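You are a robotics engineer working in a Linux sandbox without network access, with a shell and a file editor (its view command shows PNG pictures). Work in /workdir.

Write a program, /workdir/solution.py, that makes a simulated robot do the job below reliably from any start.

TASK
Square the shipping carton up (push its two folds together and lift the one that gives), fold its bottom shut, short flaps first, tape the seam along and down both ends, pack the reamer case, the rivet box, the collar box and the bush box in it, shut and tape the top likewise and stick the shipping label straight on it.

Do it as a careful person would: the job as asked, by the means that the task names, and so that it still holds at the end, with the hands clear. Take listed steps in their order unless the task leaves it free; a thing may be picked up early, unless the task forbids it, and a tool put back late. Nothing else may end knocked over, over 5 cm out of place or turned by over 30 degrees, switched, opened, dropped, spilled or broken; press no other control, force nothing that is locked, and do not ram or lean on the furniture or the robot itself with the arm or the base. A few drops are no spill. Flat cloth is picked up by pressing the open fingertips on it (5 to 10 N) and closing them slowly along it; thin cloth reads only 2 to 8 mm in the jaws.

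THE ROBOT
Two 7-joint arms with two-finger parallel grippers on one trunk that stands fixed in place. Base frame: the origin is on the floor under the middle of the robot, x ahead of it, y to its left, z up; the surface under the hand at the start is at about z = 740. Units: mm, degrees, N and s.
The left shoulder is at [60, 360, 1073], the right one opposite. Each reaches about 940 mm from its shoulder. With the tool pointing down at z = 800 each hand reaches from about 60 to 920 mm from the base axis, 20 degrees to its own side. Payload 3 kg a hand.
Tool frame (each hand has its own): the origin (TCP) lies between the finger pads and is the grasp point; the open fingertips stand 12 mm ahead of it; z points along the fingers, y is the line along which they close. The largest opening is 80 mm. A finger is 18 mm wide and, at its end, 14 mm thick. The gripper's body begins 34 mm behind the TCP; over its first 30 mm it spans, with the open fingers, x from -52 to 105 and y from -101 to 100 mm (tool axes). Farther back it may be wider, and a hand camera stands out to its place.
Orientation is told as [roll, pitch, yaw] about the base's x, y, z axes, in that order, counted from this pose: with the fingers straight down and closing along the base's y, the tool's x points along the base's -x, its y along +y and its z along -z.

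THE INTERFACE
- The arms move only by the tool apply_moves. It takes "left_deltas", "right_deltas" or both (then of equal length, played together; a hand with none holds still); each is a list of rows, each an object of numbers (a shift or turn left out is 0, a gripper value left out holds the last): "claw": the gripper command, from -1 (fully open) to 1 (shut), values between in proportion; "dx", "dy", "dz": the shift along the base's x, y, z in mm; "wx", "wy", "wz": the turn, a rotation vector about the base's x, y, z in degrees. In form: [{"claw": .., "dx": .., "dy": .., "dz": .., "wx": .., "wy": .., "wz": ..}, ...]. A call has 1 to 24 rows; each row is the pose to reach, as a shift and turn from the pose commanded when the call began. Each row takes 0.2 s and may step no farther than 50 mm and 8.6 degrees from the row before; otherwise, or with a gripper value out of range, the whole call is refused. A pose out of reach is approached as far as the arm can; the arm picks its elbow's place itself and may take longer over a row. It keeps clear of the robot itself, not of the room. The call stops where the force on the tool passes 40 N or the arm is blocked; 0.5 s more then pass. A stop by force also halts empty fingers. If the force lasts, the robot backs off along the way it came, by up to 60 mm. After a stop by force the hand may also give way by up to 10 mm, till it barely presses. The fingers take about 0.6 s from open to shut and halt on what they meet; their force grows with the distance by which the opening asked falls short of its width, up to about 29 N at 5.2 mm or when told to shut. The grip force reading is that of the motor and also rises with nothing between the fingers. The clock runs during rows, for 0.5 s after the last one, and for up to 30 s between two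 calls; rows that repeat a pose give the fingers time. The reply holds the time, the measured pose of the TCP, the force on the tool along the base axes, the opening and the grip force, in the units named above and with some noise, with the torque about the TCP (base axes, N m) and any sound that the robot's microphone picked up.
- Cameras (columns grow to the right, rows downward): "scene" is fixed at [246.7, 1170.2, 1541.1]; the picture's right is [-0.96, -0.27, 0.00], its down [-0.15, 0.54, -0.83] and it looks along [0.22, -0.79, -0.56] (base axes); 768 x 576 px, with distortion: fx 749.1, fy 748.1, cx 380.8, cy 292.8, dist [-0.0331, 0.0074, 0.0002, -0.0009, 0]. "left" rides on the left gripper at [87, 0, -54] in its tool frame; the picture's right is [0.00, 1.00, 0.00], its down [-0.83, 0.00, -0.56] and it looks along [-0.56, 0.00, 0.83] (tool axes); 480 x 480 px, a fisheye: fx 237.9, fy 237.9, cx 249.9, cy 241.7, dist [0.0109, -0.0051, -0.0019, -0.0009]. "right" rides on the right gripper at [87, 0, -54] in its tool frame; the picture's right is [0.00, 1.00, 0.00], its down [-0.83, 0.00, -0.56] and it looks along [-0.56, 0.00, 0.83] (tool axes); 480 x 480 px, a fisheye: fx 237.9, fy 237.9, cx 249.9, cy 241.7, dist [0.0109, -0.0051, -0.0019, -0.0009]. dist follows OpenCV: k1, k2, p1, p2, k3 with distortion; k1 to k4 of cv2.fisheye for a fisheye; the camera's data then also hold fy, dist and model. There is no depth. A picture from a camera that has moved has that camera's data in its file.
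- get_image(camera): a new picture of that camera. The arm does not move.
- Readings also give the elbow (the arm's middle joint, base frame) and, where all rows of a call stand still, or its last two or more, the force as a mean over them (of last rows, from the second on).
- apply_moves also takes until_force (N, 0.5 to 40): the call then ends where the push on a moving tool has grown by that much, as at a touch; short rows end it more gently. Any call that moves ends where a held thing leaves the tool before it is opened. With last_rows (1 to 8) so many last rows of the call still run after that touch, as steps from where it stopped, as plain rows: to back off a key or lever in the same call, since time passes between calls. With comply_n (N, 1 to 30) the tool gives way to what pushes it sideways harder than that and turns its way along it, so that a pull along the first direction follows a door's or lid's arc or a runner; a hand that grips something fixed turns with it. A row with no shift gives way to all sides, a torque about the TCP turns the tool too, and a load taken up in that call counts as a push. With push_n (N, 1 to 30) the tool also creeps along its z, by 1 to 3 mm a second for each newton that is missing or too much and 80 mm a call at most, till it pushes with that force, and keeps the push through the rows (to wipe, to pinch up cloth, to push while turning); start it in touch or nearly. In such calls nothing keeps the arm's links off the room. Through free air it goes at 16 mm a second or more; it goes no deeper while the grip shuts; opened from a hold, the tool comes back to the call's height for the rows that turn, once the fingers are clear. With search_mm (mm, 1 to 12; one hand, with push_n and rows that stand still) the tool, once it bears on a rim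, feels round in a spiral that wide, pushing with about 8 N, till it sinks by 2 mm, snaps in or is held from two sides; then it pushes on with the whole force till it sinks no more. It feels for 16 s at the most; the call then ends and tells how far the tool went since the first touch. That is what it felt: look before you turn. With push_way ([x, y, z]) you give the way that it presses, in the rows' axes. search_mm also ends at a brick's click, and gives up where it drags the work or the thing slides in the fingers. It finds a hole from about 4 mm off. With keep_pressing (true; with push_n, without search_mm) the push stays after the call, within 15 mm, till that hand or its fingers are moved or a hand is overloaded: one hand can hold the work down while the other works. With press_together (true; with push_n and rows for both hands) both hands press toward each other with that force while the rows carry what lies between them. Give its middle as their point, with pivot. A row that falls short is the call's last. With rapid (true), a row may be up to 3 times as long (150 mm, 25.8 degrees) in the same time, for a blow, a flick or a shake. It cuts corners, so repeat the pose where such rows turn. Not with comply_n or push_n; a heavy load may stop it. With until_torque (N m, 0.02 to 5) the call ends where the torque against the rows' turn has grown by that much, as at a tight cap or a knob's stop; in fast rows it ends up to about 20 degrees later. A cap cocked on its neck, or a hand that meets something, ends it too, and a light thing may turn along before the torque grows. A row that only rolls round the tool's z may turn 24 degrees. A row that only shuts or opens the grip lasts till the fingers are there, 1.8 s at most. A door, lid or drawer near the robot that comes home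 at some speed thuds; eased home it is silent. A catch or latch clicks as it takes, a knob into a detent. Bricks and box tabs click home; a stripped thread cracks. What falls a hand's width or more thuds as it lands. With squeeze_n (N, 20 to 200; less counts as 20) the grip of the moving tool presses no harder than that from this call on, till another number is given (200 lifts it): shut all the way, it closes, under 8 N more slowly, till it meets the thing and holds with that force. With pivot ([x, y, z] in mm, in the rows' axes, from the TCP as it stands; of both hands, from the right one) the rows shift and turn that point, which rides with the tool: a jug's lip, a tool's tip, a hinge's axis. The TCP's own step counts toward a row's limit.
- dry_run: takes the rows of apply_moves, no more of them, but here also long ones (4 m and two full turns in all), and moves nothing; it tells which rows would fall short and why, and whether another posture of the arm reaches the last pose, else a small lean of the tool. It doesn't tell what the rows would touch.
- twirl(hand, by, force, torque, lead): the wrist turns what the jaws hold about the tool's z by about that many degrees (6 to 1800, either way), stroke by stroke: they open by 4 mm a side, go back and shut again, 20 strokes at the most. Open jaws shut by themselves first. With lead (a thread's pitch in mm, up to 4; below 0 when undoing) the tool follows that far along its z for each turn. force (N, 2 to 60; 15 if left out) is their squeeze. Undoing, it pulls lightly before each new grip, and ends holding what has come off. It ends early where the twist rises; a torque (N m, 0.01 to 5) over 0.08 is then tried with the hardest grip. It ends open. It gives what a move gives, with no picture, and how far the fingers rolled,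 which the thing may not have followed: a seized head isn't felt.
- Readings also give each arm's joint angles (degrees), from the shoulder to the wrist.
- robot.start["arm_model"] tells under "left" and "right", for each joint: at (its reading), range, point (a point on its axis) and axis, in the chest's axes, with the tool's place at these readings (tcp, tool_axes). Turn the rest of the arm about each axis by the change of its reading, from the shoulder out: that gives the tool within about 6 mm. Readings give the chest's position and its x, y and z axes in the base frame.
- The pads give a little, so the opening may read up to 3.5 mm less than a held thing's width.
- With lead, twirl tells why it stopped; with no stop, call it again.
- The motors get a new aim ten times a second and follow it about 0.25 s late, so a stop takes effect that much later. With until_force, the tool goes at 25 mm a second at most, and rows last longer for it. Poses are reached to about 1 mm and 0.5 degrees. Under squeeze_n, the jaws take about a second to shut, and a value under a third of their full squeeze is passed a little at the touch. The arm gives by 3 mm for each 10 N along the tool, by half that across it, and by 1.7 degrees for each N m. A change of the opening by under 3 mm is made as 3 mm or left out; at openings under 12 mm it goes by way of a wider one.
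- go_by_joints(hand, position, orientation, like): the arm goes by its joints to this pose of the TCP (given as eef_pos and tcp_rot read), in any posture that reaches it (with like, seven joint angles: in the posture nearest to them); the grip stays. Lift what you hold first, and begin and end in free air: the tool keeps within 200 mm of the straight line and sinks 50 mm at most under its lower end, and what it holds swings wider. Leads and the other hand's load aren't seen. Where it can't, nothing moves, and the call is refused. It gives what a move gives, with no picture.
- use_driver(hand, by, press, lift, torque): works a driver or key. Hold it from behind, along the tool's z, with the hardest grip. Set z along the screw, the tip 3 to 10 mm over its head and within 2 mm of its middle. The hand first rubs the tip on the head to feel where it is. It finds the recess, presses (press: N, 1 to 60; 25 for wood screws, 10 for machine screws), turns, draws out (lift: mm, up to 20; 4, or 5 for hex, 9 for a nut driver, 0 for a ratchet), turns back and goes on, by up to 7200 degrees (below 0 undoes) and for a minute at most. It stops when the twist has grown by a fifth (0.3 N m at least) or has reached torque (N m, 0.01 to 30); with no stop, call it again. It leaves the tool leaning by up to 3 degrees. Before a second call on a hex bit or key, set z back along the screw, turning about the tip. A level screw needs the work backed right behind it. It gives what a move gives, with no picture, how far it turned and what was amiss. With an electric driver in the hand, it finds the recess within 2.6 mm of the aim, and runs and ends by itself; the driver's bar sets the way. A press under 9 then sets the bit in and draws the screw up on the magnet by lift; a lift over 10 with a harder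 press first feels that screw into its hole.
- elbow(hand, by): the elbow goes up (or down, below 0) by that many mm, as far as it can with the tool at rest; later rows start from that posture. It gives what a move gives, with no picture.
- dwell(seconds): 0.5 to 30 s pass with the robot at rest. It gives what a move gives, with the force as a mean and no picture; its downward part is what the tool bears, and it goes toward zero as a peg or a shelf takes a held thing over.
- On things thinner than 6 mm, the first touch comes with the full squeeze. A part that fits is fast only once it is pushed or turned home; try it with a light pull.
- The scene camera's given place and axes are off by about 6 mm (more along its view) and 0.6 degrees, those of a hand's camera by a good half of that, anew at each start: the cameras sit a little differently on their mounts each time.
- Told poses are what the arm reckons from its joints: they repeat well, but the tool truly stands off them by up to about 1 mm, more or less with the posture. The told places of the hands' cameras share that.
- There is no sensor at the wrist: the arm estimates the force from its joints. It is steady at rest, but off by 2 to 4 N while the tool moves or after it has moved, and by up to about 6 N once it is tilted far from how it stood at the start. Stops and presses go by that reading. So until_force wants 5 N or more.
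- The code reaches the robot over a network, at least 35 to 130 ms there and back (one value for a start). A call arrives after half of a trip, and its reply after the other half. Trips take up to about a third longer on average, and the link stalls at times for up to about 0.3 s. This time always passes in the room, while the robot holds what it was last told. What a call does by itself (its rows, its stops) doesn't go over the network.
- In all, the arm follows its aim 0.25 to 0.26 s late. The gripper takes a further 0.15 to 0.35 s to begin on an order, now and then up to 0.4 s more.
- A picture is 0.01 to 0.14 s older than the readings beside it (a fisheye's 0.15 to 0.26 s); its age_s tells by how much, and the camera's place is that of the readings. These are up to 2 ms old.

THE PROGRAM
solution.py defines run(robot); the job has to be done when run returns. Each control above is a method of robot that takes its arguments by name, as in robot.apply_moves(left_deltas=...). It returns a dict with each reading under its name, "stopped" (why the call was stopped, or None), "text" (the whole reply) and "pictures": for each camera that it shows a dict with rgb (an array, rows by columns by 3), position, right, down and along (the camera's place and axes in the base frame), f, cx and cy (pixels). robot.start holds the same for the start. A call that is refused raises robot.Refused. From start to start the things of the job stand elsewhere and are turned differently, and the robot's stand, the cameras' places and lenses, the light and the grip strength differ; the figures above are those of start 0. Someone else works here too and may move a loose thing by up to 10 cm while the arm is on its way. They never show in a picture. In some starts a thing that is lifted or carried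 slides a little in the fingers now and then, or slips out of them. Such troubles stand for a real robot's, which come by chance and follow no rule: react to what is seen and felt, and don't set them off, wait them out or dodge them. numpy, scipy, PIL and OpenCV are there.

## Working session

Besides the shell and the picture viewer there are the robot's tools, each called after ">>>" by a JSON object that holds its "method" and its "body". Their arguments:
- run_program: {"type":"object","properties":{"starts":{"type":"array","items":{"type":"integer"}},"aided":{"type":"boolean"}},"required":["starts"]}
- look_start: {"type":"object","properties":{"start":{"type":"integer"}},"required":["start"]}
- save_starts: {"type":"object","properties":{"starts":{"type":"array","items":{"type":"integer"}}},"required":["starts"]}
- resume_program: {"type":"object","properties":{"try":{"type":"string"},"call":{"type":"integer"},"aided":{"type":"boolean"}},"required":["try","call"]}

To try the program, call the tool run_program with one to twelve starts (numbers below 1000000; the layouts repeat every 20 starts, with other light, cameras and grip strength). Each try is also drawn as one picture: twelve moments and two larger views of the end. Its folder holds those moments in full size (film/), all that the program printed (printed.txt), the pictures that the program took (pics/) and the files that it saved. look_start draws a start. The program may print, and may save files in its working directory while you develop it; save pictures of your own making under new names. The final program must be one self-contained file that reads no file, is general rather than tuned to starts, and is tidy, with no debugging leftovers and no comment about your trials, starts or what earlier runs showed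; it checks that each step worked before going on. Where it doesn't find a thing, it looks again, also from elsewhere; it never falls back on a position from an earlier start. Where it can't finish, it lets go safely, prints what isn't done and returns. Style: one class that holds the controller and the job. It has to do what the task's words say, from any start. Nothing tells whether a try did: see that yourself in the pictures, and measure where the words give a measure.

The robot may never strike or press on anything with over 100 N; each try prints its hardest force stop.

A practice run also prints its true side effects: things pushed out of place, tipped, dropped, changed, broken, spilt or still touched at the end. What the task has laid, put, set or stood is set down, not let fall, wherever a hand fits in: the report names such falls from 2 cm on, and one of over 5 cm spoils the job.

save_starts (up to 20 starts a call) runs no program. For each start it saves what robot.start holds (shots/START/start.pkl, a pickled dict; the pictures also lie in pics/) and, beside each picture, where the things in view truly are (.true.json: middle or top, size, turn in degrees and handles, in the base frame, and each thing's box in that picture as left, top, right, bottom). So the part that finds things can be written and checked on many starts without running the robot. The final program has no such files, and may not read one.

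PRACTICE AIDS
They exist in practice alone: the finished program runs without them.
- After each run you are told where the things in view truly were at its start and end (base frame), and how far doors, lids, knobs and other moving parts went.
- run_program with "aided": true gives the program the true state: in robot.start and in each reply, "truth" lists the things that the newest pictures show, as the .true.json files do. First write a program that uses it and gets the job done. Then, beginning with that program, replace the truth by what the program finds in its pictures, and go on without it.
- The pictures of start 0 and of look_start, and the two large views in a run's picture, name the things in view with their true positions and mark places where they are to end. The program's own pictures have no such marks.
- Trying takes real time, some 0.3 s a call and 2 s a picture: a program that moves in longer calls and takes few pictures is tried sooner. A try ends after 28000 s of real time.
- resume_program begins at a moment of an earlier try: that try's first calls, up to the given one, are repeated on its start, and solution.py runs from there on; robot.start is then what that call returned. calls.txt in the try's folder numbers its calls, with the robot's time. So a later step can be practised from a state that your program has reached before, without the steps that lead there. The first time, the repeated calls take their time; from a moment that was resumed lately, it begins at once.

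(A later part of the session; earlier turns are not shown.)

```bash
cd /workdir/src; sed -n 470,914p p4_job.py
```

```text
    @staticmethod
    def gun_grasp(gun, x, way, height=0.0, lean=0.0):
        return level(*gun[:3, 3], yaw_of(gun)) @ tool((x, 0, height + abs(lean) / 4), -Z, way * X) @ turn(X, lean)

    def gun_room(self, poses):
        return min(self.room(poses, 50, "tape gun"), self.reach("right", poses), 10)

    def search_gun(self):
        """Look all round the carton for a gun that has fallen."""
        views, window = [], np.append(self.table()[:3], self.carton[1, 3] + 170)
        for outlooks in (GUN_OUTLOOKS, OUTLOOKS):
            views += [view for outlook in outlooks for view in self.look_over(*outlook)]
            gun, fit = locate_tilted_gun(views, window)
            if fit > 0.6:
                break
        require(fit > 0.45, "the tape gun cannot be found")
        self.gun = gun
        self.park("left")

    def hover_gun(self):
        """Follow the gun with the right hand until it is seen where it was expected. True if it lies flat."""
        searched = False
        for _ in range(6):
            before = self.gun
            if before[1, 3] > self.spot[1] - 300:
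                self.park("left")
            above = max((self.gun_grasp(before, *grip, height) for height in (190, 270) for grip in ((88, -1), (40, 1))),
                        key=lambda pose: self.gun_room([pose]))
            self.travel(right=above, height=1040, opening=56, hold=1)
            views = self.look("right")
            gun, fit = locate_gun(views, around(before[:, 3], 120))
            label, label_fit = locate_label(views, around(self.label[:, 3], 120))
            self.label = label if label_fit > 0.35 else self.label
            far, angle = apart(before, gun)
            if fit > 0.5 or fit > 0.3 and far < 20 and angle < 12:
                self.gun = gun
                if far < 25:
                    return True
            elif not searched:
                self.search_gun()
                searched = True
            else:
                return False
            if abs(self.gun[2, 2]) < 0.9:
                return False
        raise Trouble("the tape gun does not stay in one place")

    @staticmethod
    def gun_swing(gun, x, way, top):
        """Tool poses that raise the handle, held at x, by top degrees while the roller stays on the table."""
        return [level(*gun[:3, 3], yaw_of(gun))
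                @ shift(236 - (236 - x) * cos(angle), 0, (247 - x) * sin(angle) + 29 * (cos(angle) - 1))
                @ turn(Y, -angle / 3 if top > 60 else angle / 2) @ tool((0, 0, 0), -Z, way * X)
                for angle in range(0, top + 1, 10)]

    def open_place(self, holds):
        """A place with room all round, where a gun is in reach by tool poses given in its frame, and by its end."""
        taken = self.fixtures()[3:] + self.footprints(None) + [rectangle(self.carton, -108, 108, -78, 78)]
        holds = holds + self.gun_swing(np.eye(4), -42, -1, 90)[::9]

        def merit(gun):
            edge = rim(rectangle(gun, -100, 250, -85, 85))
            return min(clearance(edge, taken), self.reach("right", [gun @ hold for hold in holds]) - 30,
                       *(edge[:, :2].min(0) - (self.near_edge, self.gun_home[1, 3] - 150)))

        spots = itertools.product(range(350, 701, 50), range(-500, -149, 50))
        return max((level(*spot, TABLE + 29, yaw) for spot in spots for yaw in range(-180, 180, 30)), key=merit)

    def grasp_gun(self, pose, put_down, width=22):
        self.travel(right=shift(0, 0, 60) @ pose, height=950, opening=min(80, width + 28))
        self.move(right=pose, mm=5, hold=1, until_force=10)
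        require(self.aim["right"][2, 3] < pose[2, 3] + 6, "the fingers missed the tape gun")
        require(abs(self.grip("right", 0, 4) - width) < 0.14 * width + 25 * abs(pose[2, 1]),
                "the fingers did not close on the tape gun")
        self.load["right"] = "tape gun", put_down

    def gun_lift(self):
        """How far a fallen gun must be lifted to clear all on its way."""
        return 100 if self.gun[1, 3] < self.carton[1, 3] - 150 else self.foot + 135

    def release_gun(self, pose, gun):
        self.move(right=shift(0, 0, -1) @ pose, mm=4, hold=1, until_force=12)
        self.release("right", 34)
        self.move(right=shift(0, 0, 150) @ pose)
        self.gun = gun

    def shift_gun(self, x, way, top, lean):
        """Carry a fallen gun to its place, or into the open if it cannot be held there as for taping.

        Held far from the roll it pivots in the fingers; hung upright, it can be laid on its other side.
        """
        holds, height = self.gun_swing(np.eye(4), x, way if top < 90 else -way, top), self.gun_lift()
        goal = self.gun_home
        if (x, way) != (GUN_GRIP, -1):
            goal = self.open_place([holds[0], holds[-1], shift(0, 0, height) @ holds[-1]])
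        up, down = self.gun_swing(self.gun, x, way, top), [goal @ hold for hold in holds]

        def put_down():
            above = shift(0, 0, height) @ down[-1]
            if top:
                self.move(right=frame(above[:3, 3], self.aim["right"][:3, :3]))
            self.travel(right=above, height=0, mm=40, deg=8)
            self.move(right=down[:0:-1] if top else raised(down, 15), mm=25)
            self.release_gun(down[0], goal)

        self.grasp_gun(self.gun_grasp(self.gun, x, way, lean=lean), put_down)
        self.move(right=up[1:] + raised(up[-1:], 30) + raised(up[-1:], height), mm=25)
        put_down()

    def tip_gun(self, pose, way):
        """Carry a gun that stands on the rim of its roll into the open, and tip it on to its side plate."""
        hold, height = shift(GUN_ROLL[0], 0, 30) @ turn(X, 45) @ tool((0, 0, 35), -Z, way * X), self.gun_lift()
        goal = self.open_place([hold, shift(0, 0, height + 30) @ hold])
        down = goal @ hold

        def put_down():
            self.travel(right=shift(0, 0, height + 30) @ down, height=0, mm=40, deg=8)
            self.move(right=shift(0, 0, 60) @ down, mm=25)
            self.move(right=shift(0, 0, -5) @ down, mm=5, until_force=7)
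            self.release("right", 30)
            self.move(right=[self.aim["right"] @ shift(0, 0, -70), shift(0, 0, 170) @ down], mm=10)
            self.gun = goal

        self.grasp_gun(pose, put_down, 54)
        self.move(right=[pose @ shift(0, 0, -40), shift(0, 0, height) @ pose @ shift(0, 0, -40)], mm=25)
        put_down()

    def best_gun_grip(self, gun):
        """The room round the best grip on a fallen gun, and the way to move it with that grip."""
        options = []
        if abs(gun[2, 2]) < 0.6:
            middle = level(*place(gun, GUN_ROLL), math.degrees(math.atan2(-gun[0, 2], gun[1, 2])))
            slope = np.clip(math.degrees(math.atan(-gun[2, 0] / (gun[:3, 0] @ middle[:3, 0]))), -40, 40)
            for way, pitch in itertools.product((-1, 1), (slope, slope - 15, slope + 15)):
                pose = middle @ turn(Y, pitch) @ tool((0, 0, 35), -Z, way * X)
                room = self.gun_room(descent(pose))
                options.append((min(room, 6) - abs(pitch) / 20, room, functools.partial(self.tip_gun, pose, way)))
        else:
            places = ((-42, 90), (25, 30)) if gun[2, 2] < 0 else ((GUN_GRIP, 0), (25, 30), (-42, 40))
            for (rank, (x, top)), way, lean in itertools.product(enumerate(places), (-1, 1), (0, -8, 8, -16, 16)):
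                room = self.gun_room(descent(self.gun_grasp(gun, x, way, lean=lean)))
                options.append((min(room, 6) - rank - abs(lean) / 8, room,
                                functools.partial(self.shift_gun, x, way, top, lean)))
        return max(options, key=lambda option: option[0])[1:]

    def drag_gun(self):
        top = place(self.gun, GUN_ROLL) + np.interp(abs(self.gun[2, 2]), (0.6, 1), (55, 32)) * Z
        others = [self.fixtures()[3], rectangle(self.leaflet, 10, 200, -215, 215), rectangle(self.carton, -80, 80, -50, 50)]
        step, poses = self.plan_drag("right", "tape gun", top, place(self.gun, GUN_OUTLINE), others,
                                     lambda step: self.best_gun_grip(step @ self.gun)[0])
        self.travel(right=shift(0, 0, 100) @ poses[-1], height=1040, opening=20)
        self.drag("right", "tape gun", poses, 20)
        self.gun = step @ self.gun

    def stow_gun(self):
        """See that the gun lies in its place. If it has fallen, fetch it; if it is upside down, hang it over."""
        for count in range(9):
            flat = self.hover_gun()
            far, angle = apart(self.gun, self.gun_home)
            if flat and far < 30 and angle < 15:
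                self.gun_home = None
                return
            room, fetch = self.best_gun_grip(self.gun)
            if (flat or abs(self.gun[2, 2]) < 0.6) and room > (0 if count < 4 else -10):
                fetch()
            else:
                self.drag_gun()
        raise Trouble("the tape gun could not be put back")

    def beside_carton(self, hold=GUN_HOLD):
        """Tool pose that holds the gun upright beside the carton, its roller on the table."""
        return self.gun_pose(hold, 0, -160, 11 - self.foot, 10)

    def gun_way(self, gun, x):
        """Tool poses that swing the gun, held at x, from lying to beside the carton, low over all below."""
        held = tool((x, 0, 0), -Z, -X)
        lying, upright = gun @ held, self.beside_carton() @ shift(GUN_GRIP - x, 0, 0)
        shape = np.concatenate([rim(GUN_OUTLINE + height * Z, 4) for height in (-29, 29)])
        way = [shift(0, 0, 14) @ lying]
        for share in np.linspace(0, 1, 18):
            pose = frame(blend(lying, upright, share ** 2)[:3, 3], blend(lying, upright, share)[:3, :3])
            points = place(pose @ np.linalg.inv(held), shape)
            off_feeder = (np.abs(place(np.linalg.inv(self.label), points)[:, :2] - (15, 0)) - (72, 61)).max(1)
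            floor = TABLE + 14 + 78 * ramp(-off_feeder, -30, -10)
            way.append(shift(0, 0, (floor - points[:, 2]).max()) @ pose)
        return way

    def gun_grip(self):
        return held_at(*self.look("right"), self.pose("right"))

    def return_gun(self, x=GUN_GRIP):
        """Swing the gun, held at x, back into its place, or into the open if it has slid far in the fingers."""
        x = min(x, self.gun_grip()[0])
        goal = self.gun_home if x > 30 else self.open_place([tool((x, 0, 0), -Z, -X)])
        way = self.gun_way(goal, x)
        at_carton = self.aim["right"][1, 3] > way[-1][1, 3] + 40
        self.travel(right=way[-1], height=at_carton * (way[-1][2, 3] + self.foot + 110))
        self.move(right=way[::-1], mm=45, deg=8.4)
        self.release_gun(shift(0, 0, -14) @ way[0], goal)

    def gun_droop(self, lying):
        """How the gun has pivoted in the fingers, given how far its handle was from the camera as it lay."""
        x, distance = self.gun_grip()
        require(x == GUN_GRIP, "the tape gun has slid in the fingers")
        return turn(Y, np.clip(0.57 * (distance - lying), -15, 8))

    def feel_roller(self, touching):
        """Lower the roller to where it should touch. Returns how much farther than reckoned it stands out."""
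        self.move(right=shift(0, 0, 9) @ touching, mm=20, hold=2)
        free = self.force("right")[2]
        require(self.move(right=shift(0, 0, -12) @ touching, mm=1, until_force=6), "the tape gun has slipped")
        self.call("dwell", seconds=0.5)
        return self.pose("right")[2, 3] - touching[2, 3] + 0.05 * (self.force("right")[2] - free)

    def run_tape(self, lying):
        """Up the far wall, along the seam, down the near wall, and tilt the gun to cut.

        A weak grip presses the roller on the far wall only if the hand twists and wedges the handle,
        which then creeps out of the fingers. Returns where along its handle the gun is held in the end.
        """
        droop, twist = self.gun_droop(lying), np.clip(1.6 * (31 - self.now["right_grip_force"]), 0, 21)
        hold = shift(-self.feel_roller(self.beside_carton(GUN_HOLD @ droop)), 0, 0) @ GUN_HOLD

        def gun(x, z, lean, y=0.0):
            return self.gun_pose(hold @ droop, x, y, z, lean)

        def on_far_wall(z, angle):
            pose = gun(103, z, 6)
            return frame(pose[:3, 3], rot(self.carton[:3, 1], angle) @ pose[:3, :3])

        def on_both_flaps(height):
            return self.carton @ leaning(-X, 10, (-72, 0, height))

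        def on_left_flap(height, y=55):
            return self.carton @ leaning(Y, 50, (0, y, height))

        self.move(left=[on_both_flaps(170), on_both_flaps(110)], opening=60)
        self.move(left=on_both_flaps(58), mm=10)
        self.move(left=on_both_flaps(47), mm=2, hold=1)
        self.move(right=[gun(30, 40 - self.foot, 10, -160), gun(136, 6, 6, -130), gun(132, 6, 6)], hold=1)
        droop = self.gun_droop(lying)
        self.move(right=[on_far_wall(6, 0), on_far_wall(6 + twist / 4, twist)], mm=4, deg=4, hold=2)
        self.move(right=on_far_wall(46 + twist / 4, twist), mm=4, hold=1)
        hold = shift(-twist / 2, 0, 0) @ hold
        self.move(right=[on_far_wall(46, 0), gun(106, 54, 6), gun(108, 60, 6), gun(108, 68, 8)], mm=3, deg=4)
        hold = shift(-self.feel_roller(gun(102, 62.5, 10)), 0, 0) @ hold
        self.move(right=gun(62, 61, 10), mm=7)
        self.move(left=[on_both_flaps(90), on_left_flap(110, 70), on_left_flap(70)])
        self.move(left=on_left_flap(45), opening=80, mm=5, hold=1)
        self.move(right=[gun(0, 58.5, 25), gun(-60, 56.5, 38), gun(-104, 56, 42)], mm=10)
        self.move(right=[gun(-112, 66, 48), gun(-118, 64, 58), gun(-122, 58, 70), gun(-122, 44, 80)], mm=5, deg=6)
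        self.move(right=gun(-113, 44, 80), mm=2, hold=2)
        self.move(right=gun(-113, 0, 80), mm=4, hold=1)
        self.move(right=[gun(-119, 0, 70), gun(-118, 0, 55)], deg=6)
        self.sounds = ""
        for lean in (46, 39, 32):
            if "snap" not in self.sounds:
                self.move(right=gun(-117, 0, lean), deg=4, hold=1)
        self.move(right=[gun(-150, 0, 40), gun(-150, 110, 25)], mm=25)
        self.raise_elbow("right")
        self.move(left=[on_left_flap(90), on_left_flap(170, 160)],
                  right=[gun(-100, 120, 15, -40), gun(-20, 105, 10, -160)])
        self.raise_elbow("right")
        return 236 + hold[0, 3]

    def is_taped(self):
        seen = self.find_carton(CLOSED)
        return seen.long_flaps.min() > 62 and taped_share(seen.views, self.carton) > 0.6

    def tape(self):
        if self.gun_home is not None:
            if self.is_taped():
                return
            self.stand_by(yaw=50)
            self.stow_gun()
            self.find_carton(FOLDED)
        self.put_right()
        self.stand_by(yaw=50)
        require(self.hover_gun(), "the tape gun does not lie flat")
        self.gun_home = self.gun
        self.grasp_gun(self.gun_grasp(self.gun, GUN_GRIP, -1), self.return_gun)
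        _, lying = self.gun_grip()
        self.move(right=self.gun_way(self.gun, GUN_GRIP), mm=45, deg=8.4)
        self.return_gun(self.run_tape(lying))
        require(self.is_taped(), "the tape does not run along the seam and down both ends")

    # ---------------------------------------------------------------- packing

    def pack(self, name):
        """Lower a box into the carton, the hand's body between the short flaps or over the long ones."""
        _, point, camera, pitch = PACKED[name]
        over = self.carton @ tool((*point[:2], 165), -Z, camera) @ turn(Y, pitch)
        self.park("right")
        if name in self.tumbled:
            self.travel(left=over, opening=80, hold=1)
            if seen_inside(*self.look("left"), self.carton, name) > 200:
                del self.boxes[name]
                return
            self.find_box(name, self.look_over(*OUTLOOKS[1]), self.table())
        for _ in range(5):
            grasp = self.hover(name, True)
            if grasp:
                break
            self.set_aside(name)
        require(grasp, f"there is no room to grasp the {name}")
        self.pick(name, grasp)
        pose = shift(0, 0, point[2] - 165 + self.sizes[name][2] - BOXES[name][2]) @ over
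        self.travel(left=over, height=over[2, 3])
        self.move(left=shift(0, 0, -55) @ over, mm=20)
        self.move(left=pose, mm=5, hold=1, until_force=12)
        require(self.aim["left"][2, 3] < pose[2, 3] + 12, f"the {name} does not go into the carton")
        self.release("left", 8)
        self.tumbled.add(name)
        self.move(left=over, mm=20, hold=1)
        pose, _, _, fit = locate_carton(self.look("left"), self.carton, -self.foot, SPREAD, 15)
        if fit < 0.3 or apart(pose, self.carton)[0] > 3 or len(self.boxes) == 1:
            self.find_carton(SPREAD)
        del self.boxes[name]

    # ---------------------------------------------------------------- labelling

    @staticmethod
    def at_edge(origin, pitch, x, z):
        """Tool that points along x of a frame and down by pitch, one finger over the other."""
        along = np.array([cos(pitch), 0, -sin(pitch)])
        return origin @ tool(np.array([x, 0, z]) - 12 * along, along, -Y)

    def take_label(self):
        """Pinch the end of the label that stands out from the feeder and peel it off."""
        def at(x, z):
            return self.at_edge(self.label, 57, x, z)

        for _ in range(5):
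            before = self.label
            self.travel(right=self.label @ tool((-30, 0, 140), -Z, -X), opening=40, hold=1)
            self.find_label(self.look("right"), around(before[:, 3], 120))
            if apart(before, self.label)[0] < 25:
                break
        self.go_by_joints("right", at(-55, 130), ELBOW_OUT)
        self.move(right=at(-55, 3), mm=20)
        self.move(right=at(-31, 3), mm=4, until_force=10)
        self.move(right=at(-32, 18), mm=3, hold=1)
        self.grip("right", 0, 4)
        self.move(right=[at(-30, 35), at(-15, 75), at(-10, 130)], mm=6, hold=1)
        _, still_there = locate_label(self.look("right"), around(self.label[:, 3], 20))
        require(still_there < 0.3, "the label stayed on its feeder")

    def label_place(self):
        return self.carton @ shift(0, 36.5, 52)

    def lay_label(self):
        """Let the label's free end stick first, then draw it out straight and lay it down."""
        def at(pitch, x, z):
            return self.at_edge(self.label_place(), pitch, x - 4, z)

        self.travel(right=at(35, -20, 110), height=980, hold=2)
        self.move(right=[at(35, -17, 70), at(38, -27, 50), at(45, -35, 28), at(50, -36, 19)], mm=4, hold=2)
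        self.grip("right", 8, 3)
        self.move(right=at(50, -60, 32), mm=3)
        self.move(right=at(50, -110, 100), mm=15)

    def press_label(self):
        def at(x, z):
            return self.label_place() @ tool((x, 0, 12 + z), -Z, -X)

        self.travel(right=at(38, 60), height=930, opening=20)
        for x in (38, 0, -40):
            self.move(right=at(x, 15))
            self.move(right=at(x, -8), mm=3, until_force=7)
            self.move(right=at(x, 15))
        self.move(right=at(0, 130), opening=80, hold=1)
        seen, fit = locate_label(self.look("right"), around(self.carton[:, 3], 80), 106, 0)
        require(fit > 0.35 and abs(wrap(yaw_of(seen) - yaw_of(self.carton), 180)) < 6,
                "the label does not lie straight on the carton")

    def stick_label(self):
        self.stand_by(yaw=50)
        self.take_label()
        self.lay_label()

    # ---------------------------------------------------------------- the job

    def lower(self, hand):
        """Lower what a hand holds until it touches down, wherever that is."""
        self.one(hand, shift(0, 0, TABLE + 15 - self.aim[hand][2, 3]) @ self.aim[hand], mm=5, until_force=8)

    def let_go(self):
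        """After a mishap: put down what is still held, open the hands and draw them clear."""
        self.call("dwell", seconds=0.5)
        for hand, (name, put_down) in list(self.load.items()):
            for way_down in (put_down, put_down, functools.partial(self.lower, hand)):
                with contextlib.suppress(Trouble, self.robot.Refused):
                    if hand in self.load and self.opening(hand) > 10:
                        self.raise_elbow(hand)
                        self.one(hand, shift(0, 0, max(0, 1000 - self.aim[hand][2, 3])) @ self.aim[hand], mm=20)
                        way_down()
            if self.load.pop(hand, None):
                self.tumbled.add(name)
        for hand in HANDS:
            with contextlib.suppress(Trouble, self.robot.Refused):
                self.grip(hand, min(80, self.opening(hand) + 20))
                self.one(hand, self.aim[hand] @ shift(0, 0, -50 * (self.aim[hand][2, 3] < 1020)), mm=15)
        for hand in HANDS:
            with contextlib.suppress(Trouble, self.robot.Refused):
                self.travel(**{hand: self.aside(hand, 50)}, height=1040)
            with contextlib.suppress(Trouble, self.robot.Refused):
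                if self.aim[hand][2, 3] > 850:
                    self.go_by_joints(hand, self.aside(hand, 50), ELBOW_UP)

    def attempt(self, step, tries=6):
        """Run a step; after a mishap let go, see how the carton stands and try again."""
        before = self.carton, self.foot, self.flaps
        for count in range(1, tries + 1):
            try:
                if count > 1:
                    self.carton, self.foot, self.flaps = before
                    if self.foot:
                        self.find_carton(self.flaps)
                return step()
            except (Trouble, self.robot.Refused) as trouble:
                print(f"Trouble: {trouble}")
                self.let_go()
                if count == tries:
                    raise

    def work(self, first=0):
        plan = [
            ("square the carton up", [self.survey, self.square]),
            ("fold the bottom shut", [self.stand_up, self.swing_round, self.spread, self.fold]),
            ("tape the bottom", [self.tape, self.stow_gun]),
            ("turn the carton over", [self.lay_down, self.set_upright, self.spread]),
            *((f"pack the {name}", [functools.partial(self.pack, name)]) for name in PACKED),
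            ("shut the top", [self.fold]),
            ("tape the top", [self.tape, self.stow_gun]),
            ("stick the label on", [self.stick_label, self.press_label, self.stand_by]),
        ]
        for index, (_, steps) in list(enumerate(plan))[first:]:
            try:
                for step in steps:
                    self.attempt(step)
            except (Trouble, self.robot.Refused):
                print("Not done: " + "; ".join(task for task, _ in plan[index:]))
                return
        print("The carton is packed, taped and labelled.")
```

```bash
cd /workdir/src; cat p3_vision.py; cat aid.py; cat final.py t.py; cat mk; cat ../dev/h6.py ../dev/h5.py ../dev/st.py
```

```text
    # ---------------------------------------------------------------- looking

    def look(self, *hands):
        views = []
        for hand in hands:
            view = make_view(self.call("get_image", camera=hand)["pictures"][hand], self.opening(hand))
            if hand not in self.wood:
                self.wood[hand] = wood_colour(view)
            view.hand, view.pose = hand, view.told @ self.mount[hand]
            view.colours -= self.wood[hand]
            view.kinds = classify(view.colours)
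            views.append(view)
        return views

    def look_over(self, x, y, z, tilt, yaw, opening=80):
        """Views of both hands from poses that mirror each other."""
        self.travel(*(eye((x, y * SIDE[hand], z), tilt, yaw * SIDE[hand]) for hand in HANDS),
                    height=980 if self.foot is None else 1040, opening=opening, hold=1)
        return self.look(*HANDS)

    def seek(self, name, locate, good, views, window, wide=None):
        """What locate finds in the views; unless it fits well, search the table from other places too."""
        best = locate(views, window)
        for outlook in OUTLOOKS:
            if best[1] < good:
                other = locate(self.look_over(*outlook), self.table() if wide is None else wide)
                best = max(best, other, key=lambda found: found[1])
        require(best[1] > 0.7 * good, f"the {name} cannot be found")
        return best[0]

    def table(self):
        return np.array([self.near_edge, self.leaflet[0, 3] + 130, -650, self.left_edge])

    def survey(self):
        """Look the table over from three sides, true up the cameras and find everything."""
        views = self.look_over(470, 230, 1200, 15, 0, 0)
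        views += self.look_over(520, 170, 1050, 25, 40) + self.look_over(520, 310, 1050, 25, -100)
        self.mount = true_mounts(views)
        for view in views:
            view.pose = view.told @ self.mount[view.hand]
        self.leaflet = self.seek("leaflet", locate_leaflet, 0.3, views, (600, 900, -150, 200), (500, 1000, -400, 400))
        self.near_edge, self.left_edge = table_edges(views, self.leaflet)
        self.find_flat(views, (self.near_edge + 100, 750, -300, 350), 0.35)
        self.gun = self.seek("tape gun", locate_gun, 0.45, views, (self.near_edge + 20, 650, -620, -150))
        self.find_label(views, (520, 900, -560, -120), 0.26)
        for name in BOXES:
            self.find_box(name, views, self.table() + (0, -100, 350, 0), 0.28)
        self.choose_spot()

    def find_flat(self, views, window, good=0.4):
        self.carton = self.seek("flat carton", locate_flat, good, views, window)

    def find_label(self, views, window, good=0.3):
        self.label = self.seek("label", locate_label, good, views, window)

    def sight_box(self, name, views, window):
        """Pose and size of a box, which lies flat unless it has tumbled on to a side or an end, and the fit."""
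        taken = self.footprints(name) + self.fixtures()
        taken += [rectangle(self.carton, -108, 108, -78, 78)] if self.foot else []
        options = []
        for order in ((0, 1, 2), (0, 2, 1), (1, 2, 0))[:3 if name in self.tumbled else 1]:
            size = tuple(BOXES[name][axis] for axis in order)
            pose, fit = locate_box(views, name, window, size, taken)
            options.append((fit + 0.1 * (not options), (pose, size), fit))
        return max(options, key=lambda option: option[0])[1:]

    def find_box(self, name, views, window=None, good=0.35):
        window = around(self.boxes[name][:, 3], 120) if window is None else window
        self.boxes[name], self.sizes[name] = self.seek(name, functools.partial(self.sight_box, name), good, views, window)

    def check_neighbours(self, name, views):
        """Note where the boxes near one are now, as far as the views show them well."""
        for other, box in self.boxes.items():
            if other != name and apart(box, self.boxes[name])[0] < 220:
                found, fit = self.sight_box(other, views, around(box[:, 3], 110))
                if fit > 0.5:
                    self.boxes[other], self.sizes[other] = found

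    def find_carton(self, flaps):
        """Look at the squared carton from two corners, and from the sides if it is not as expected.

        Returns the views, with the flap angles and the shear that they show.
        """
        hands, views = [hand for hand in HANDS if hand not in self.load], []
        for x, y, tilt, yaw in ((195, 195, 52, -135), (0, 280, 45, -90)):
            self.travel(**{hand: eye(self.carton[:3, 3] + (x * SIDE[hand], y * SIDE[hand], 225), tilt,
                                     yaw + 180 * (hand == "right")) for hand in hands}, height=1030, hold=1)
            views += self.look(*hands)
            pose, angles, shear, fit = locate_carton(views, self.carton, -self.foot, flaps)
            if len(views) > 1 and fit > 0.3 and np.abs(angles - flaps).max() < 25:
                break
        for x, y, yaw in itertools.product((0, -150), (120, -120), (-25, 25)):
            if fit < 0.3:
                guess = frame(self.carton[:3, 3] + (x, y, 0), rot(Z, yaw) @ self.carton[:3, :3])
                pose, angles, shear, fit = max((pose, angles, shear, fit), locate_carton(views, guess, -self.foot, flaps),
                                               key=lambda found: found[3])
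        require(fit > 0.27, "the carton cannot be found")
        self.carton, self.flaps = pose, flaps
        return SimpleNamespace(views=views, long_flaps=angles[:2], short_flaps=angles[2:], shear=shear)

import time
np.set_printoptions(precision=1,suppress=True,linewidth=200)
class Dev(Packer):
    TRUTH=True
    def __init__(s,robot):
        s.f=open('log.txt','a'); s.n=0; s.T={}; s.note(robot.start); super().__init__(robot)
    def log(s,*a): print(*a,file=s.f,flush=True)
    def note(s,o):
        if o.get('truth'): s.fresh={t['name'].replace('shipping carton ',''):t for t in o['truth']}; s.T.update(s.fresh)
    def call(s,name,**kw):
        import sys
        o=super().call(name,**kw); s.n+=1; s.note(o); s.last=o
        f=sys._getframe(1)
        while f.f_code.co_name in('call','play','move','one','both','grip','travel','look','pic','release','carry'): f=f.f_back
        if 'left_eef_pos' in o and name!='get_image':
            hs=[h for h in HANDS if h+'_deltas' in kw or kw.get('hand')==h] or HANDS
            s.log(f"#{s.n} t={o['time_s']} {f.f_code.co_name}",*[f"{h[0].upper()} {np.round(o[h+'_eef_pos']).astype(int)} {np.round(o[h+'_tcp_rot']).astype(int)} F{np.round(o[h+'_ft_force']).astype(int)} M{o[h+'_torque']} o{o[h+'_opening']:.0f}{'g%.0f'%o[h+'_grip_force'] if o[h+'_grip_force']>5 else ''} Q{np.round(o[h+'_joint angles']).astype(int)}" for h in hs],o['stopped'] or '',
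              *[f'{k}: {v}' for k,v in o.items() if not any(k.startswith(p) for p in('left_','right_','chest','time_s','stopped','text','truth','pictures','right joints','left joints'))])
        return o
    def pic(s,c='scene'):
        o=s.call('get_image',camera=c); out=[]
        for t in o.get('truth') or []:
            n=t['name']
            if n=='shipping carton': out.insert(0,f"carton {t['centre']} yaw {t['yaw']} tilt {t['tilt']}")
            elif n=='shipping label' and t['centre'][2]!=815: out.insert(0,f"LABEL {t['centre']} yaw {t['yaw']} tilt {t['tilt']} z {t['foot_top_z']}")
            elif 'now' in t: out.append(''.join(w[0] for w in n.split()[2:]).replace('bbf','Bb').replace('btf','Bt').replace('bw','Bw')+f"={t['now']:.1f}")
        s.log(f'#{s.n} PIC',c,' '.join(sorted(out))); return o
    def tf(s,n,dz=0,dyaw=0,key='centre'):
        t=s.T[n]; p=t[key] if key=='centre' else t[key][0]
        return level(p[0],p[1],p[2]+dz,t['yaw']+dyaw)
    def restore(s):
        import pickle,base64; s.slant=0; s.__dict__.update(pickle.loads(base64.b64decode(STATE)))
    def save(s):
        import pickle
        pickle.dump({k:v for k,v in s.__dict__.items() if k in('mount','wood','boxes','sizes','gun','gun_home','label','carton','flaps','spot','slant','near_edge','left_edge','leaflet','tumbled','foot')},open(f'state_{s.n:04}.pkl','wb'))
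    def look(s,*hands):
        import pickle,sys
        V=[]
        for h in hands:
            v,=super().look(h); V.append(v); tag=getattr(s,'tag',None) or sys._getframe(1).f_code.co_name
            pickle.dump(dict(hand=h,tag=tag,picture=s.last['pictures'][h],truth=s.last.get('truth'),opening=s.opening(h),tool=s.pose(h),mount=s.mount[h],wood=s.wood[h],carton=s.carton,boxes=dict(s.boxes),gun=s.gun,label=s.label,n=s.n),open(f'v_{s.n:03}_{tag}_{h}.pkl','wb'))
        return V
    def snap(s,tag,*hands):
        s.tag=tag; s.look(*hands); s.tag=None
    def err(s,F,n,key='centre',d=0,per=360):
        r=f"{n} {F[:3,3]} {yaw_of(F):.1f} fit {s.fits}"
        if n in getattr(s,'fresh',{}):
            t=s.fresh[n]; p=t[key] if key=='centre' else t[key][0]; r+=f" err {F[:2,3]-p[:2]} {wrap(yaw_of(F)-t.get('yaw',0)-d,per):.1f} tilt {t.get('tilt')}"
        s.log('    SEEN',r)
    def seek(s,name,locate,*a):
        s.fits=[]
        def l(*b):
            r=locate(*b); s.fits.append(round(float(r[1]),2)); return r
        try: return super().seek(name,l,*a)
        except Trouble: s.log('    NOT FOUND',name,s.fits); raise
    def find_box(s,name,*a,**k): super().find_box(name,*a,**k); s.err(s.boxes[name],name,per=180)
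    def check_neighbours(s,name,v):
        b=dict(s.boxes); super().check_neighbours(name,v)
        for n in b:
            if b[n] is not s.boxes[n]: s.fits=f'nb moved {apart(b[n],s.boxes[n])[0]:.0f}'; s.err(s.boxes[n],n,per=180)
    def hover_gun(s):
        r=super().hover_gun(); s.fits=(GF[:],r); GF.clear(); s.err(s.gun,'red tape gun','handles'); return r
    def search_gun(s):
        try: super().search_gun()
        finally: s.fits=('SEARCH',GF[:],s.gun[:3,2].round(2).tolist()); GF.clear(); s.err(s.gun,'red tape gun','handles')
    def find_label(s,*a): super().find_label(*a); s.err(s.label,'shipping label',d=90)
    def find_flat(s,*a): super().find_flat(*a); s.err(s.carton,'shipping carton')
    def survey(s):
        super().survey(); s.log('    SURVEY spot',s.spot,'slant',round(s.slant),'edges',s.near_edge,s.left_edge,'leaflet',s.leaflet[:2,3])
    def find_carton(s,flaps):
        before=s.carton; s.fresh={}; s.T={k:v for k,v in s.T.items() if 'wall' not in k and 'flap' not in k and k!='shipping carton'}
        try: r=super().find_carton(flaps)
        finally: s.log('    CARTON',*[f"{p[:2,3]} yaw {math.degrees(math.atan2(-p[0,1],p[1,1])):.1f} moved {apart(p,before)[0]:.0f} flaps {fl.astype(int)} shear {sh:.0f} fit {fit:.2f};" for p,fl,sh,fit in LAST],s.truth_carton(LAST[-1][0]) if LAST else ''); LAST.clear()
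        if flaps==CLOSED: s.log('    TAPE',taped_share(r.views,s.carton))
        return r
    def truth_carton(s,p):
        T=s.T; r=''
        for a,b in (('shipping carton','back wall'),('left wall','right wall')):
            if a in T and b in T: r=f"err {p[:2,3]-(np.array(T[a]['centre'][:2])+T[b]['centre'][:2])/2}"; break
        return r+' '+' '.join(sorted(''.join(w[0] for w in n.split()).replace('bbf','Bb').replace('btf','Bt').replace('bw','Bw')+f"={t['now']:.0f}" for n,t in T.items() if 'now' in t and ('flap' in n or n=='left wall')))
    def gun_droop(s,l):
        r=super().gun_droop(l); t=s.T.get('red tape gun'); tr=None
        if t:
            inv=np.linalg.inv(s.pose('right')); h=place(inv,t['handles'][0]); c=place(inv,t['centre']); tr=np.degrees(np.arctan2(c[2]-h[2],h[0]-c[0])).round(1)
        s.log('    DROOP %.1f'%-gap(np.eye(4),r)[1][1],'true',tr); return r
    def feel_roller(s,t):
        r=super().feel_roller(t); s.log('    FEEL %.1f'%r); return r
    def release_gun(s,*a):
        s.pic('scene'); super().release_gun(*a)
    def drop_at(s,where):
        s.stand_by(yaw=50); s.hover_gun(); s.gun_home=s.gun
        s.grasp_gun(s.gun_grasp(s.gun,GUN_GRIP,-1),s.return_gun); way=s.gun_way(s.gun,GUN_GRIP)
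        g=lambda x,z,l,y=0:s.gun_pose(GUN_HOLD,x,y,z,l)
        there=[g(30,40-s.foot,10,-160),g(136,6,6,-130),g(132,6,6)]; back=[g(-20,105,10,-160),g(-100,120,15,-40),g(-150,110,25)]
        path=way[:where] if isinstance(where,int) else way+(there if where[0]=='t' else back)[:int(where[1])]
        s.move(right=path,mm=45,deg=8.4); s.release('right',58); s.call('dwell',seconds=2); s.pic('scene'); s.pic('right')
        s.log('DROPPED',where,s.T.get('red tape gun')); s.let_go()
    def drops(s,*W):
        for w in W:
            try: s.drop_at(w)
            except Trouble as e: s.log('EARLY',e); s.let_go()
            s.attempt(s.stow_gun,3); s.find_carton(s.flaps); s.log('RECOVERED',w)
    def drop_views(s,w):
        s.drop_at(w); s.tag='drop'
        for o in OUTLOOKS: s.look_over(*o)
        s.stand_by()
        for p in ((380,-120,1180,15,40),(620,-80,1180,15,90),(400,-330,1080,35,60),(600,-330,1080,35,110)):
            s.travel(right=eye(p[:3],*p[3:]),height=1040,hold=1); s.look('right')
        s.stand_by(yaw=50); s.pic('scene')
    def recover(s):
        s.gun_home=s.gun
        try: s.find_carton(s.flaps)
        except Trouble as e: s.log('EARLY',e)
        s.stand_by(yaw=50); s.attempt(s.stow_gun,3); s.find_carton(s.flaps); s.put_right(); s.log('RECOVERED'); s.pic('scene')
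    WATCH=False
    def move(s,left=None,right=None,**k):
        import sys; r=super().move(left,right,**k)
        if s.WATCH and left is not None and sys._getframe(1).f_code.co_name=='run_tape':
            s.call('get_image',camera='scene'); T=s.fresh; s.log('    WATCH',*[f"{n} {T[n]['centre'][:2]}" for n in T if n in('shipping carton','left wall','right wall','back wall')],T.get('shipping carton',{}).get('yaw'))
        return r
    def let_go(s):
        import sys; s.log('MISHAP',sys.exc_info()[1]); s.save(); s.pic('scene'); s.snap('mishap',*HANDS); super().let_go()
    def attempt(s,step,*a):
        s.log('STEP',getattr(step,'__name__',None) or step.args,f'#{s.n}'); s.save(); return super().attempt(step,*a)
LAST=[]; GF=[]
def noting(f):
    def g(*a):
        r=f(*a); GF.append(round(float(r[1]),2)); return r
    return g
locate_gun,locate_tilted_gun=noting(locate_gun),noting(locate_tilted_gun)
_locate_carton=locate_carton
def locate_carton(*a):
    r=_locate_carton(*a); LAST.append(r); return r
def dev(job):
    def run(robot):
        s=Dev(robot)
        try: job(s)
        except Trouble as e:
            s.log('TROUBLE',e,s.now['text'][:0]); s.pic('scene'); s.pic('left'); s.pic('right')
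        except Exception:
            import traceback; s.log(traceback.format_exc())
    return run


def run(robot):
    Packer(robot).work()
@dev
def run(s):
    s.work(); s.pic('scene')
#!/bin/bash
cd /workdir/src; cat p[1-4]*.py aid.py ${1:-t.py} > ../solution.py; python3 -m py_compile ../solution.py
import glob,re,sys
F=lambda l:int(re.findall(r'F\[([^\]]*)\]',l)[-1].split()[0])
for d in sorted(glob.glob('/workdir/runs/0[5-9]*')):
    if d[-11:]<sys.argv[1]: continue
    try: L=[l for l in open(d+'/log.txt').read().split('\n') if 'run_tape R' in l or 'run_tape L' in l or 'TAPE' in l]
    except: continue
    out=[]
    for i,l in enumerate(L[:-7]):
        if 'run_tape L' in L[i-1] and 'run_tape L' in L[i-2] and 'run_tape R' in l and 'run_tape R' in L[i-3]:
            s=L[i:i+5]; 
            if len(s)==5 and all('run_tape R' in x for x in s):
                k=[j for j in range(i,min(len(L),i+9)) if re.search(r'R \[[^\]]*\] \[ *-?\d+ +(-?\d|1[0-5]) +-?\d+\]',L[j])][:4]
                if len(k)<3: continue
                t=next((x for x in L[i:] if 'TAPE' in x),'TAPE ?').split()[1][:3]
                out.append(f"[g{re.search(r'g([0-9]+)',L[k[0]][30:]).group(1)} F{[F(L[j])-F(L[k[0]]) for j in k[1:]]} rip{''.join(str(L[j].count('rip')) for j in k)} T{t}]".replace(', ',','))
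    if out: print(d[-11:],*out[:3])
from off import *
V=loads(sys.argv[1],'find_carton')
mont([cv2.resize(v.rgb[110:330,130:390],None,fx=2,fy=2,interpolation=cv2.INTER_CUBIC) for v in V[int(sys.argv[2]):][:2]],2)
# usage: st.py RUN N 'body'  -> src/r.py
import sys,glob,pickle,base64
f=[f for f in sorted(glob.glob(f'/workdir/runs/{sys.argv[1]}/state_*.pkl')) if int(f[-8:-4])<=int(sys.argv[2])][-1]; print(f)
open('/workdir/src/r.py','w').write(f"STATE={base64.b64encode(open(f,'rb').read())!r}\n@dev\ndef run(s):\n    s.restore(); s.n={sys.argv[2]}\n    {sys.argv[3]}\n")
import os; os.system('/workdir/src/mk r.py')
```

```bash
cd /workdir/dev; python3 h6.py 070; grep -n "run_tape\|FEEL\|DROOP\|TAPE" /workdir/runs/076*/log.txt | cut -c1-220
```

```text
072_start42 [g42 F[-3,-1] rip000 T0.0] [g42 F[-9,-7] rip011 T0.0] [g42 F[-9,-9] rip011 T0.5]
072_start45 [g20 F[-6,-4] rip012 T0.0] [g20 F[-6,-4] rip011 T0.0] [g20 F[-7,-7] rip011 T0.0]
072_start46 [g22 F[-6,-5] rip011 T1.0] [g22 F[-7,-6] rip013 T1.0]
072_start47 [g31 F[-5,-4] rip000 T0.0] [g31 F[-9,-4] rip000 T0.0] [g31 F[-11,-9] rip000 T0.0]
072_start50 [g37 F[-6,-7] rip011 T1.0] [g37 F[-11,-9] rip013 T1.0]
072_start68 [g37 F[-9,-7] rip012 T1.0] [g38 F[-11,-10] rip013 T1.0]
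075_start45 [g20 F[-1,0] rip010 T0.0] [g20 F[0,0] rip010 T0.0] [g20 F[-1,-1] rip010 T0.0]
075_start47 [g31 F[-9,-5] rip011 T1.0] [g31 F[-6,-7] rip012 T1.0]
075_start49 [g27 F[-7,-3] rip102 T1.0] [g27 F[-6,-5] rip112 T1.0]
075_start51 [g34 F[-9,-6] rip011 T1.0] [g35 F[-9,-9] rip013 T1.0]
075_start52 [g22 F[1,-2] rip010 T0.0] [g22 F[1,0] rip001 T0.0] [g22 F[0,1] rip001 T0.0]
075_start56 [g31 F[-9,-6] rip011 T1.0] [g31 F[-10,-7] rip012 T1.0]
075_start59 [g43 F[-9,-8] rip012 T1.0] [g43 F[-9,-10] rip012 T1.0]
076_start45 [g20 F[-3,1] rip000 T0.0] [g20 F[-4,-2] rip010 T0.5]
9:    DROOP 5.7 true 6.0
13:    FEEL 4.2
14:#136 t=305.2 run_tape L [485  12 990] [  0 -10  -1] F[-2 -1  1] M[0.2, -0.29, -0.13] o60 Q[ 26   3  15 130 -11  40  47] 
15:#137 t=307.1 run_tape L [486  13 942] [  0 -10  -1] F[-1  0  9] M[-0.07, -0.04, 0.01] o59 Q[ 26   8  14 132 -15  34  50] 
16:#138 t=309.1 run_tape L [486  12 932] [  0 -10  -1] F[-2  0 12] M[-0.01, 0.08, -0.15] o58 Q[ 26   9  14 132 -16  32  51] 
17:#139 t=311.9 run_tape R [ 696   11 1057] [ 46  82 -45] F[ 3  0 -4] M[-0.55, -0.16, 0.42] o22g20 Q[-14  37  39  97  80  56  46] 
18:    DROOP 5.6 true 5.4
19:#141 t=315.7 run_tape R [ 670   10 1061] [ -59   79 -150] F[ 8  0 -6] M[-0.32, -1.02, 0.34] o30g20 Q[-15  33  40 102  82  58  60]  heard: rip
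20:#142 t=318.6 run_tape R [ 670   10 1101] [ -60   79 -150] F[ 8  0 -6] M[-0.38, -0.94, 0.48] o30g20 Q[-16  30  41 102  82  59  65]  heard: rip, rip
21:#143 t=322.2 run_tape R [ 665   12 1127] [ 54  80 -38] F[ 2  0 -5] M[-0.31, -0.09, 0.37] o22g20 Q[-17  26  42 103  84  58  48] 
25:    FEEL 2.2
26:#147 t=329.1 run_tape R [ 613   11 1124] [ 61  78 -30] F[4 0 0] M[-0.25, -0.2, 0.48] o22g20 Q[-20  17  44 114  91  60  42]  heard: rip
27:#148 t=333.1 run_tape L [552  70 956] [  0 -50 -91] F[-1 -1 -1] M[-0.17, -0.19, 0.29] o60 Q[  10   11   11  129   72   47 -126] 
28:#149 t=334.9 run_tape L [552  70 933] [  0 -50 -91] F[-2 -2  4] M[-0.14, 0.04, 0.27] o80 Q[  10   14   12  128   74   46 -129] 
29:#150 t=340.4 run_tape R [ 389   14 1095] [ 83  50 -10] F[3 1 0] M[-0.39, -0.59, 0.43] o22g20 Q[-14 -25  46 154 123  75   6]  heard: rip, rip, rip, rip
30:#151 t=342.0 run_tape R [ 343   15 1089] [84 47 -9] F[3 1 2] M[-0.48, -0.81, 0.34] o22g20 Q[ -8 -34  46 162 130  76   5]  heard: rip
31:#152 t=347.4 run_tape R [ 259   16 1022] [88 20 -7] F[ 4  0 -5] M[-0.31, 0.01, 0.54] o22g21 Q[  3 -35  55 173 151  77 -32] 
32:#153 t=350.1 run_tape R [245  16 977] [89 10 -7] F[ 2  0 -5] M[-0.35, 0.05, 0.35] o22g20 Q[ -2 -22  59 173 153  81 -55] 
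33:#154 t=352.1 run_tape R [252  16 976] [89 10 -7] F[-1  0 -5] M[-0.51, 0.19, 0.26] o22g20 Q[ -4 -20  59 172 151  82 -56] 
34:#155 t=355.1 run_tape R [254  16 933] [89 10 -7] F[ 3  1 -5] M[-0.37, -0.02, 0.48] o22g20 Q[-15   3  61 169 142  80 -76] 
35:#156 t=356.8 run_tape R [ 294   15 1004] [86 35 -8] F[ 2  0 -6] M[-0.29, 0.02, 0.28] o22g20 Q[ -6 -24  54 168 141  78 -24] 
36:#157 t=358.2 run_tape R [ 319   15 1025] [85 44 -9] F[ 1  0 -5] M[-0.48, -0.02, 0.1] o22g20 Q[ -7 -24  50 165 135  76 -12] 
37:#158 t=359.4 run_tape R [ 339   15 1037] [ 84  50 -10] F[ 3  0 -6] M[-0.21, -0.1, 0.43] o22g20 Q[ -9 -23  48 162 131  76  -3]  heard: snap
38:#159 t=361.6 run_tape R [ 350   15 1165] [ 78  64 -14] F[ 3  0 -5] M[-0.41, -0.02, 0.4] o22g20 Q[ -2 -39  36 156 120  72  34] 
39:#160 t=363.7 run_tape L [ 553  176 1056] [  0 -50 -91] F[-2 -2 -1] M[-0.16, -0.27, 0.12] o80 Q[   3   -3    4  131   59   62 -118] R [ 529 -148 1166] [ 62  78 -30] F[ 1  1 -5] M[-0.34, -0.03, 0.35] o22g20 Q[-20 -10  2
48:    TAPE 0.0
64:    TAPE 0.0
77:    DROOP 5.1 true 5.2
81:    FEEL 3.7
82:#207 t=442.0 run_tape L [490  14 989] [  0 -10   0] F[-2 -1  2] M[-0.06, -0.3, 0.08] o60 Q[  8   4  32 129 -13  40  50] 
83:#208 t=443.9 run_tape L [490  13 937] [  0 -10   0] F[-3  0  1] M[-0.03, -0.3, 0.11] o60 Q[ 10  10  30 131 -20  34  55] 
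84:#209 t=445.9 run_tape L [490  12 932] [  0 -10   0] F[-1 -3 13] M[0.28, 0.07, 0.06] o60 Q[ 10  11  30 131 -21  34  56] 
85:#210 t=448.7 run_tape R [ 701   14 1056] [ 50  82 -40] F[ 3  0 -4] M[-0.52, -0.11, 0.4] o22g20 Q[ 0 34 22 95 88 65 46] 
86:    DROOP 5.2 true 5.3
87:#212 t=452.5 run_tape R [ 674   13 1061] [ -63   78 -152] F[ 8  0 -6] M[-0.3, -0.98, 0.38] o30g20 Q[ -1  30  23 100  88  66  61]  heard: rip
88:#213 t=455.4 run_tape R [ 674   14 1101] [ -63   78 -153] F[ 7  0 -6] M[-0.36, -0.82, 0.38] o30g20 Q[ -2  27  23 100  88  66  66]  heard: rip, rip
89:#214 t=459.0 run_tape R [ 670   14 1128] [ 57  80 -33] F[ 4  1 -6] M[-0.4, -0.05, 0.4] o22g20 Q[ -2  24  24 101  89  65  48] 
93:    FEEL 2.1
94:#218 t=465.9 run_tape R [ 617   14 1124] [ 63  78 -28] F[4 1 4] M[-0.45, -0.27, 0.56] o22g20 Q[ -3  15  25 113  95  65  42]  heard: rip
95:#219 t=469.9 run_tape L [555  70 956] [  0 -50 -90] F[ 0 -1 -2] M[-0.24, -0.17, 0.07] o60 Q[  -8   13   30  129   69   43 -124] 
96:#220 t=471.7 run_tape L [556  71 933] [  0 -50 -90] F[-1 -1  4] M[-0.26, -0.06, 0.16] o80 Q[  -8   16   30  129   70   41 -127] 
97:#221 t=477.1 run_tape R [ 394   13 1095] [84 50 -8] F[4 0 1] M[-0.51, -0.73, 0.49] o22g21 Q[  3 -18  29 153 119  70   2]  heard: rip, rip, rip, rip
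98:#222 t=478.8 run_tape R [ 347   14 1088] [85 47 -8] F[4 0 0] M[-0.34, -0.81, 0.34] o22g20 Q[  7 -25  30 160 124  70  -1]  heard: rip
99:#223 t=484.2 run_tape R [ 262   14 1017] [88 19 -5] F[ 3  1 -5] M[-0.38, 0.03, 0.36] o22g20 Q[  9 -27  43 172 144  76 -40] 
100:#224 t=486.6 run_tape R [248  14 977] [89 10 -5] F[ 3  1 -5] M[-0.5, 0.01, 0.4] o22g20 Q[  5 -16  48 172 147  80 -59] 
101:#225 t=488.7 run_tape R [256  14 977] [89 10 -5] F[-1  0 -5] M[-0.54, 0.2, 0.34] o22g20 Q[  4 -15  47 171 145  80 -60]  heard: rip
102:#226 t=491.7 run_tape R [258  14 932] [89 10 -5] F[ 1  1 -6] M[-0.28, 0.13, 0.37] o22g20 Q[ -1   2  46 168 139  80 -75] 
103:#227 t=493.3 run_tape R [ 298   14 1004] [86 35 -6] F[ 2 -1 -5] M[-0.39, 0.07, 0.3] o22g20 Q[  1 -18  43 167 136  76 -28] 
104:#228 t=494.8 run_tape R [ 323   13 1024] [85 44 -7] F[ 2  0 -6] M[-0.29, 0.08, 0.27] o22g20 Q[  0 -19  40 164 131  74 -16] 
105:#229 t=496.0 run_tape R [ 343   13 1037] [84 50 -8] F[ 2 -1 -6] M[-0.39, 0.0, 0.31] o22g20 Q[  0 -18  38 161 127  74  -6]  heard: snap
106:#230 t=498.2 run_tape R [ 354   13 1166] [ 79  64 -12] F[ 2  1 -5] M[-0.39, 0.04, 0.36] o22g20 Q[  5 -34  29 155 117  70  31] 
107:#231 t=500.4 run_tape L [ 555  176 1056] [  0 -50 -90] F[-2 -2 -2] M[-0.4, -0.32, 0.1] o80 Q[ -16   -3   23  131   60   62 -118] R [ 536 -147 1166] [ 64  78 -26] F[ 2  0 -6] M[-0.31, -0.11, 0.29] o22g20 Q[-11  -7  13
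116:    TAPE 0.5714285714285714
```

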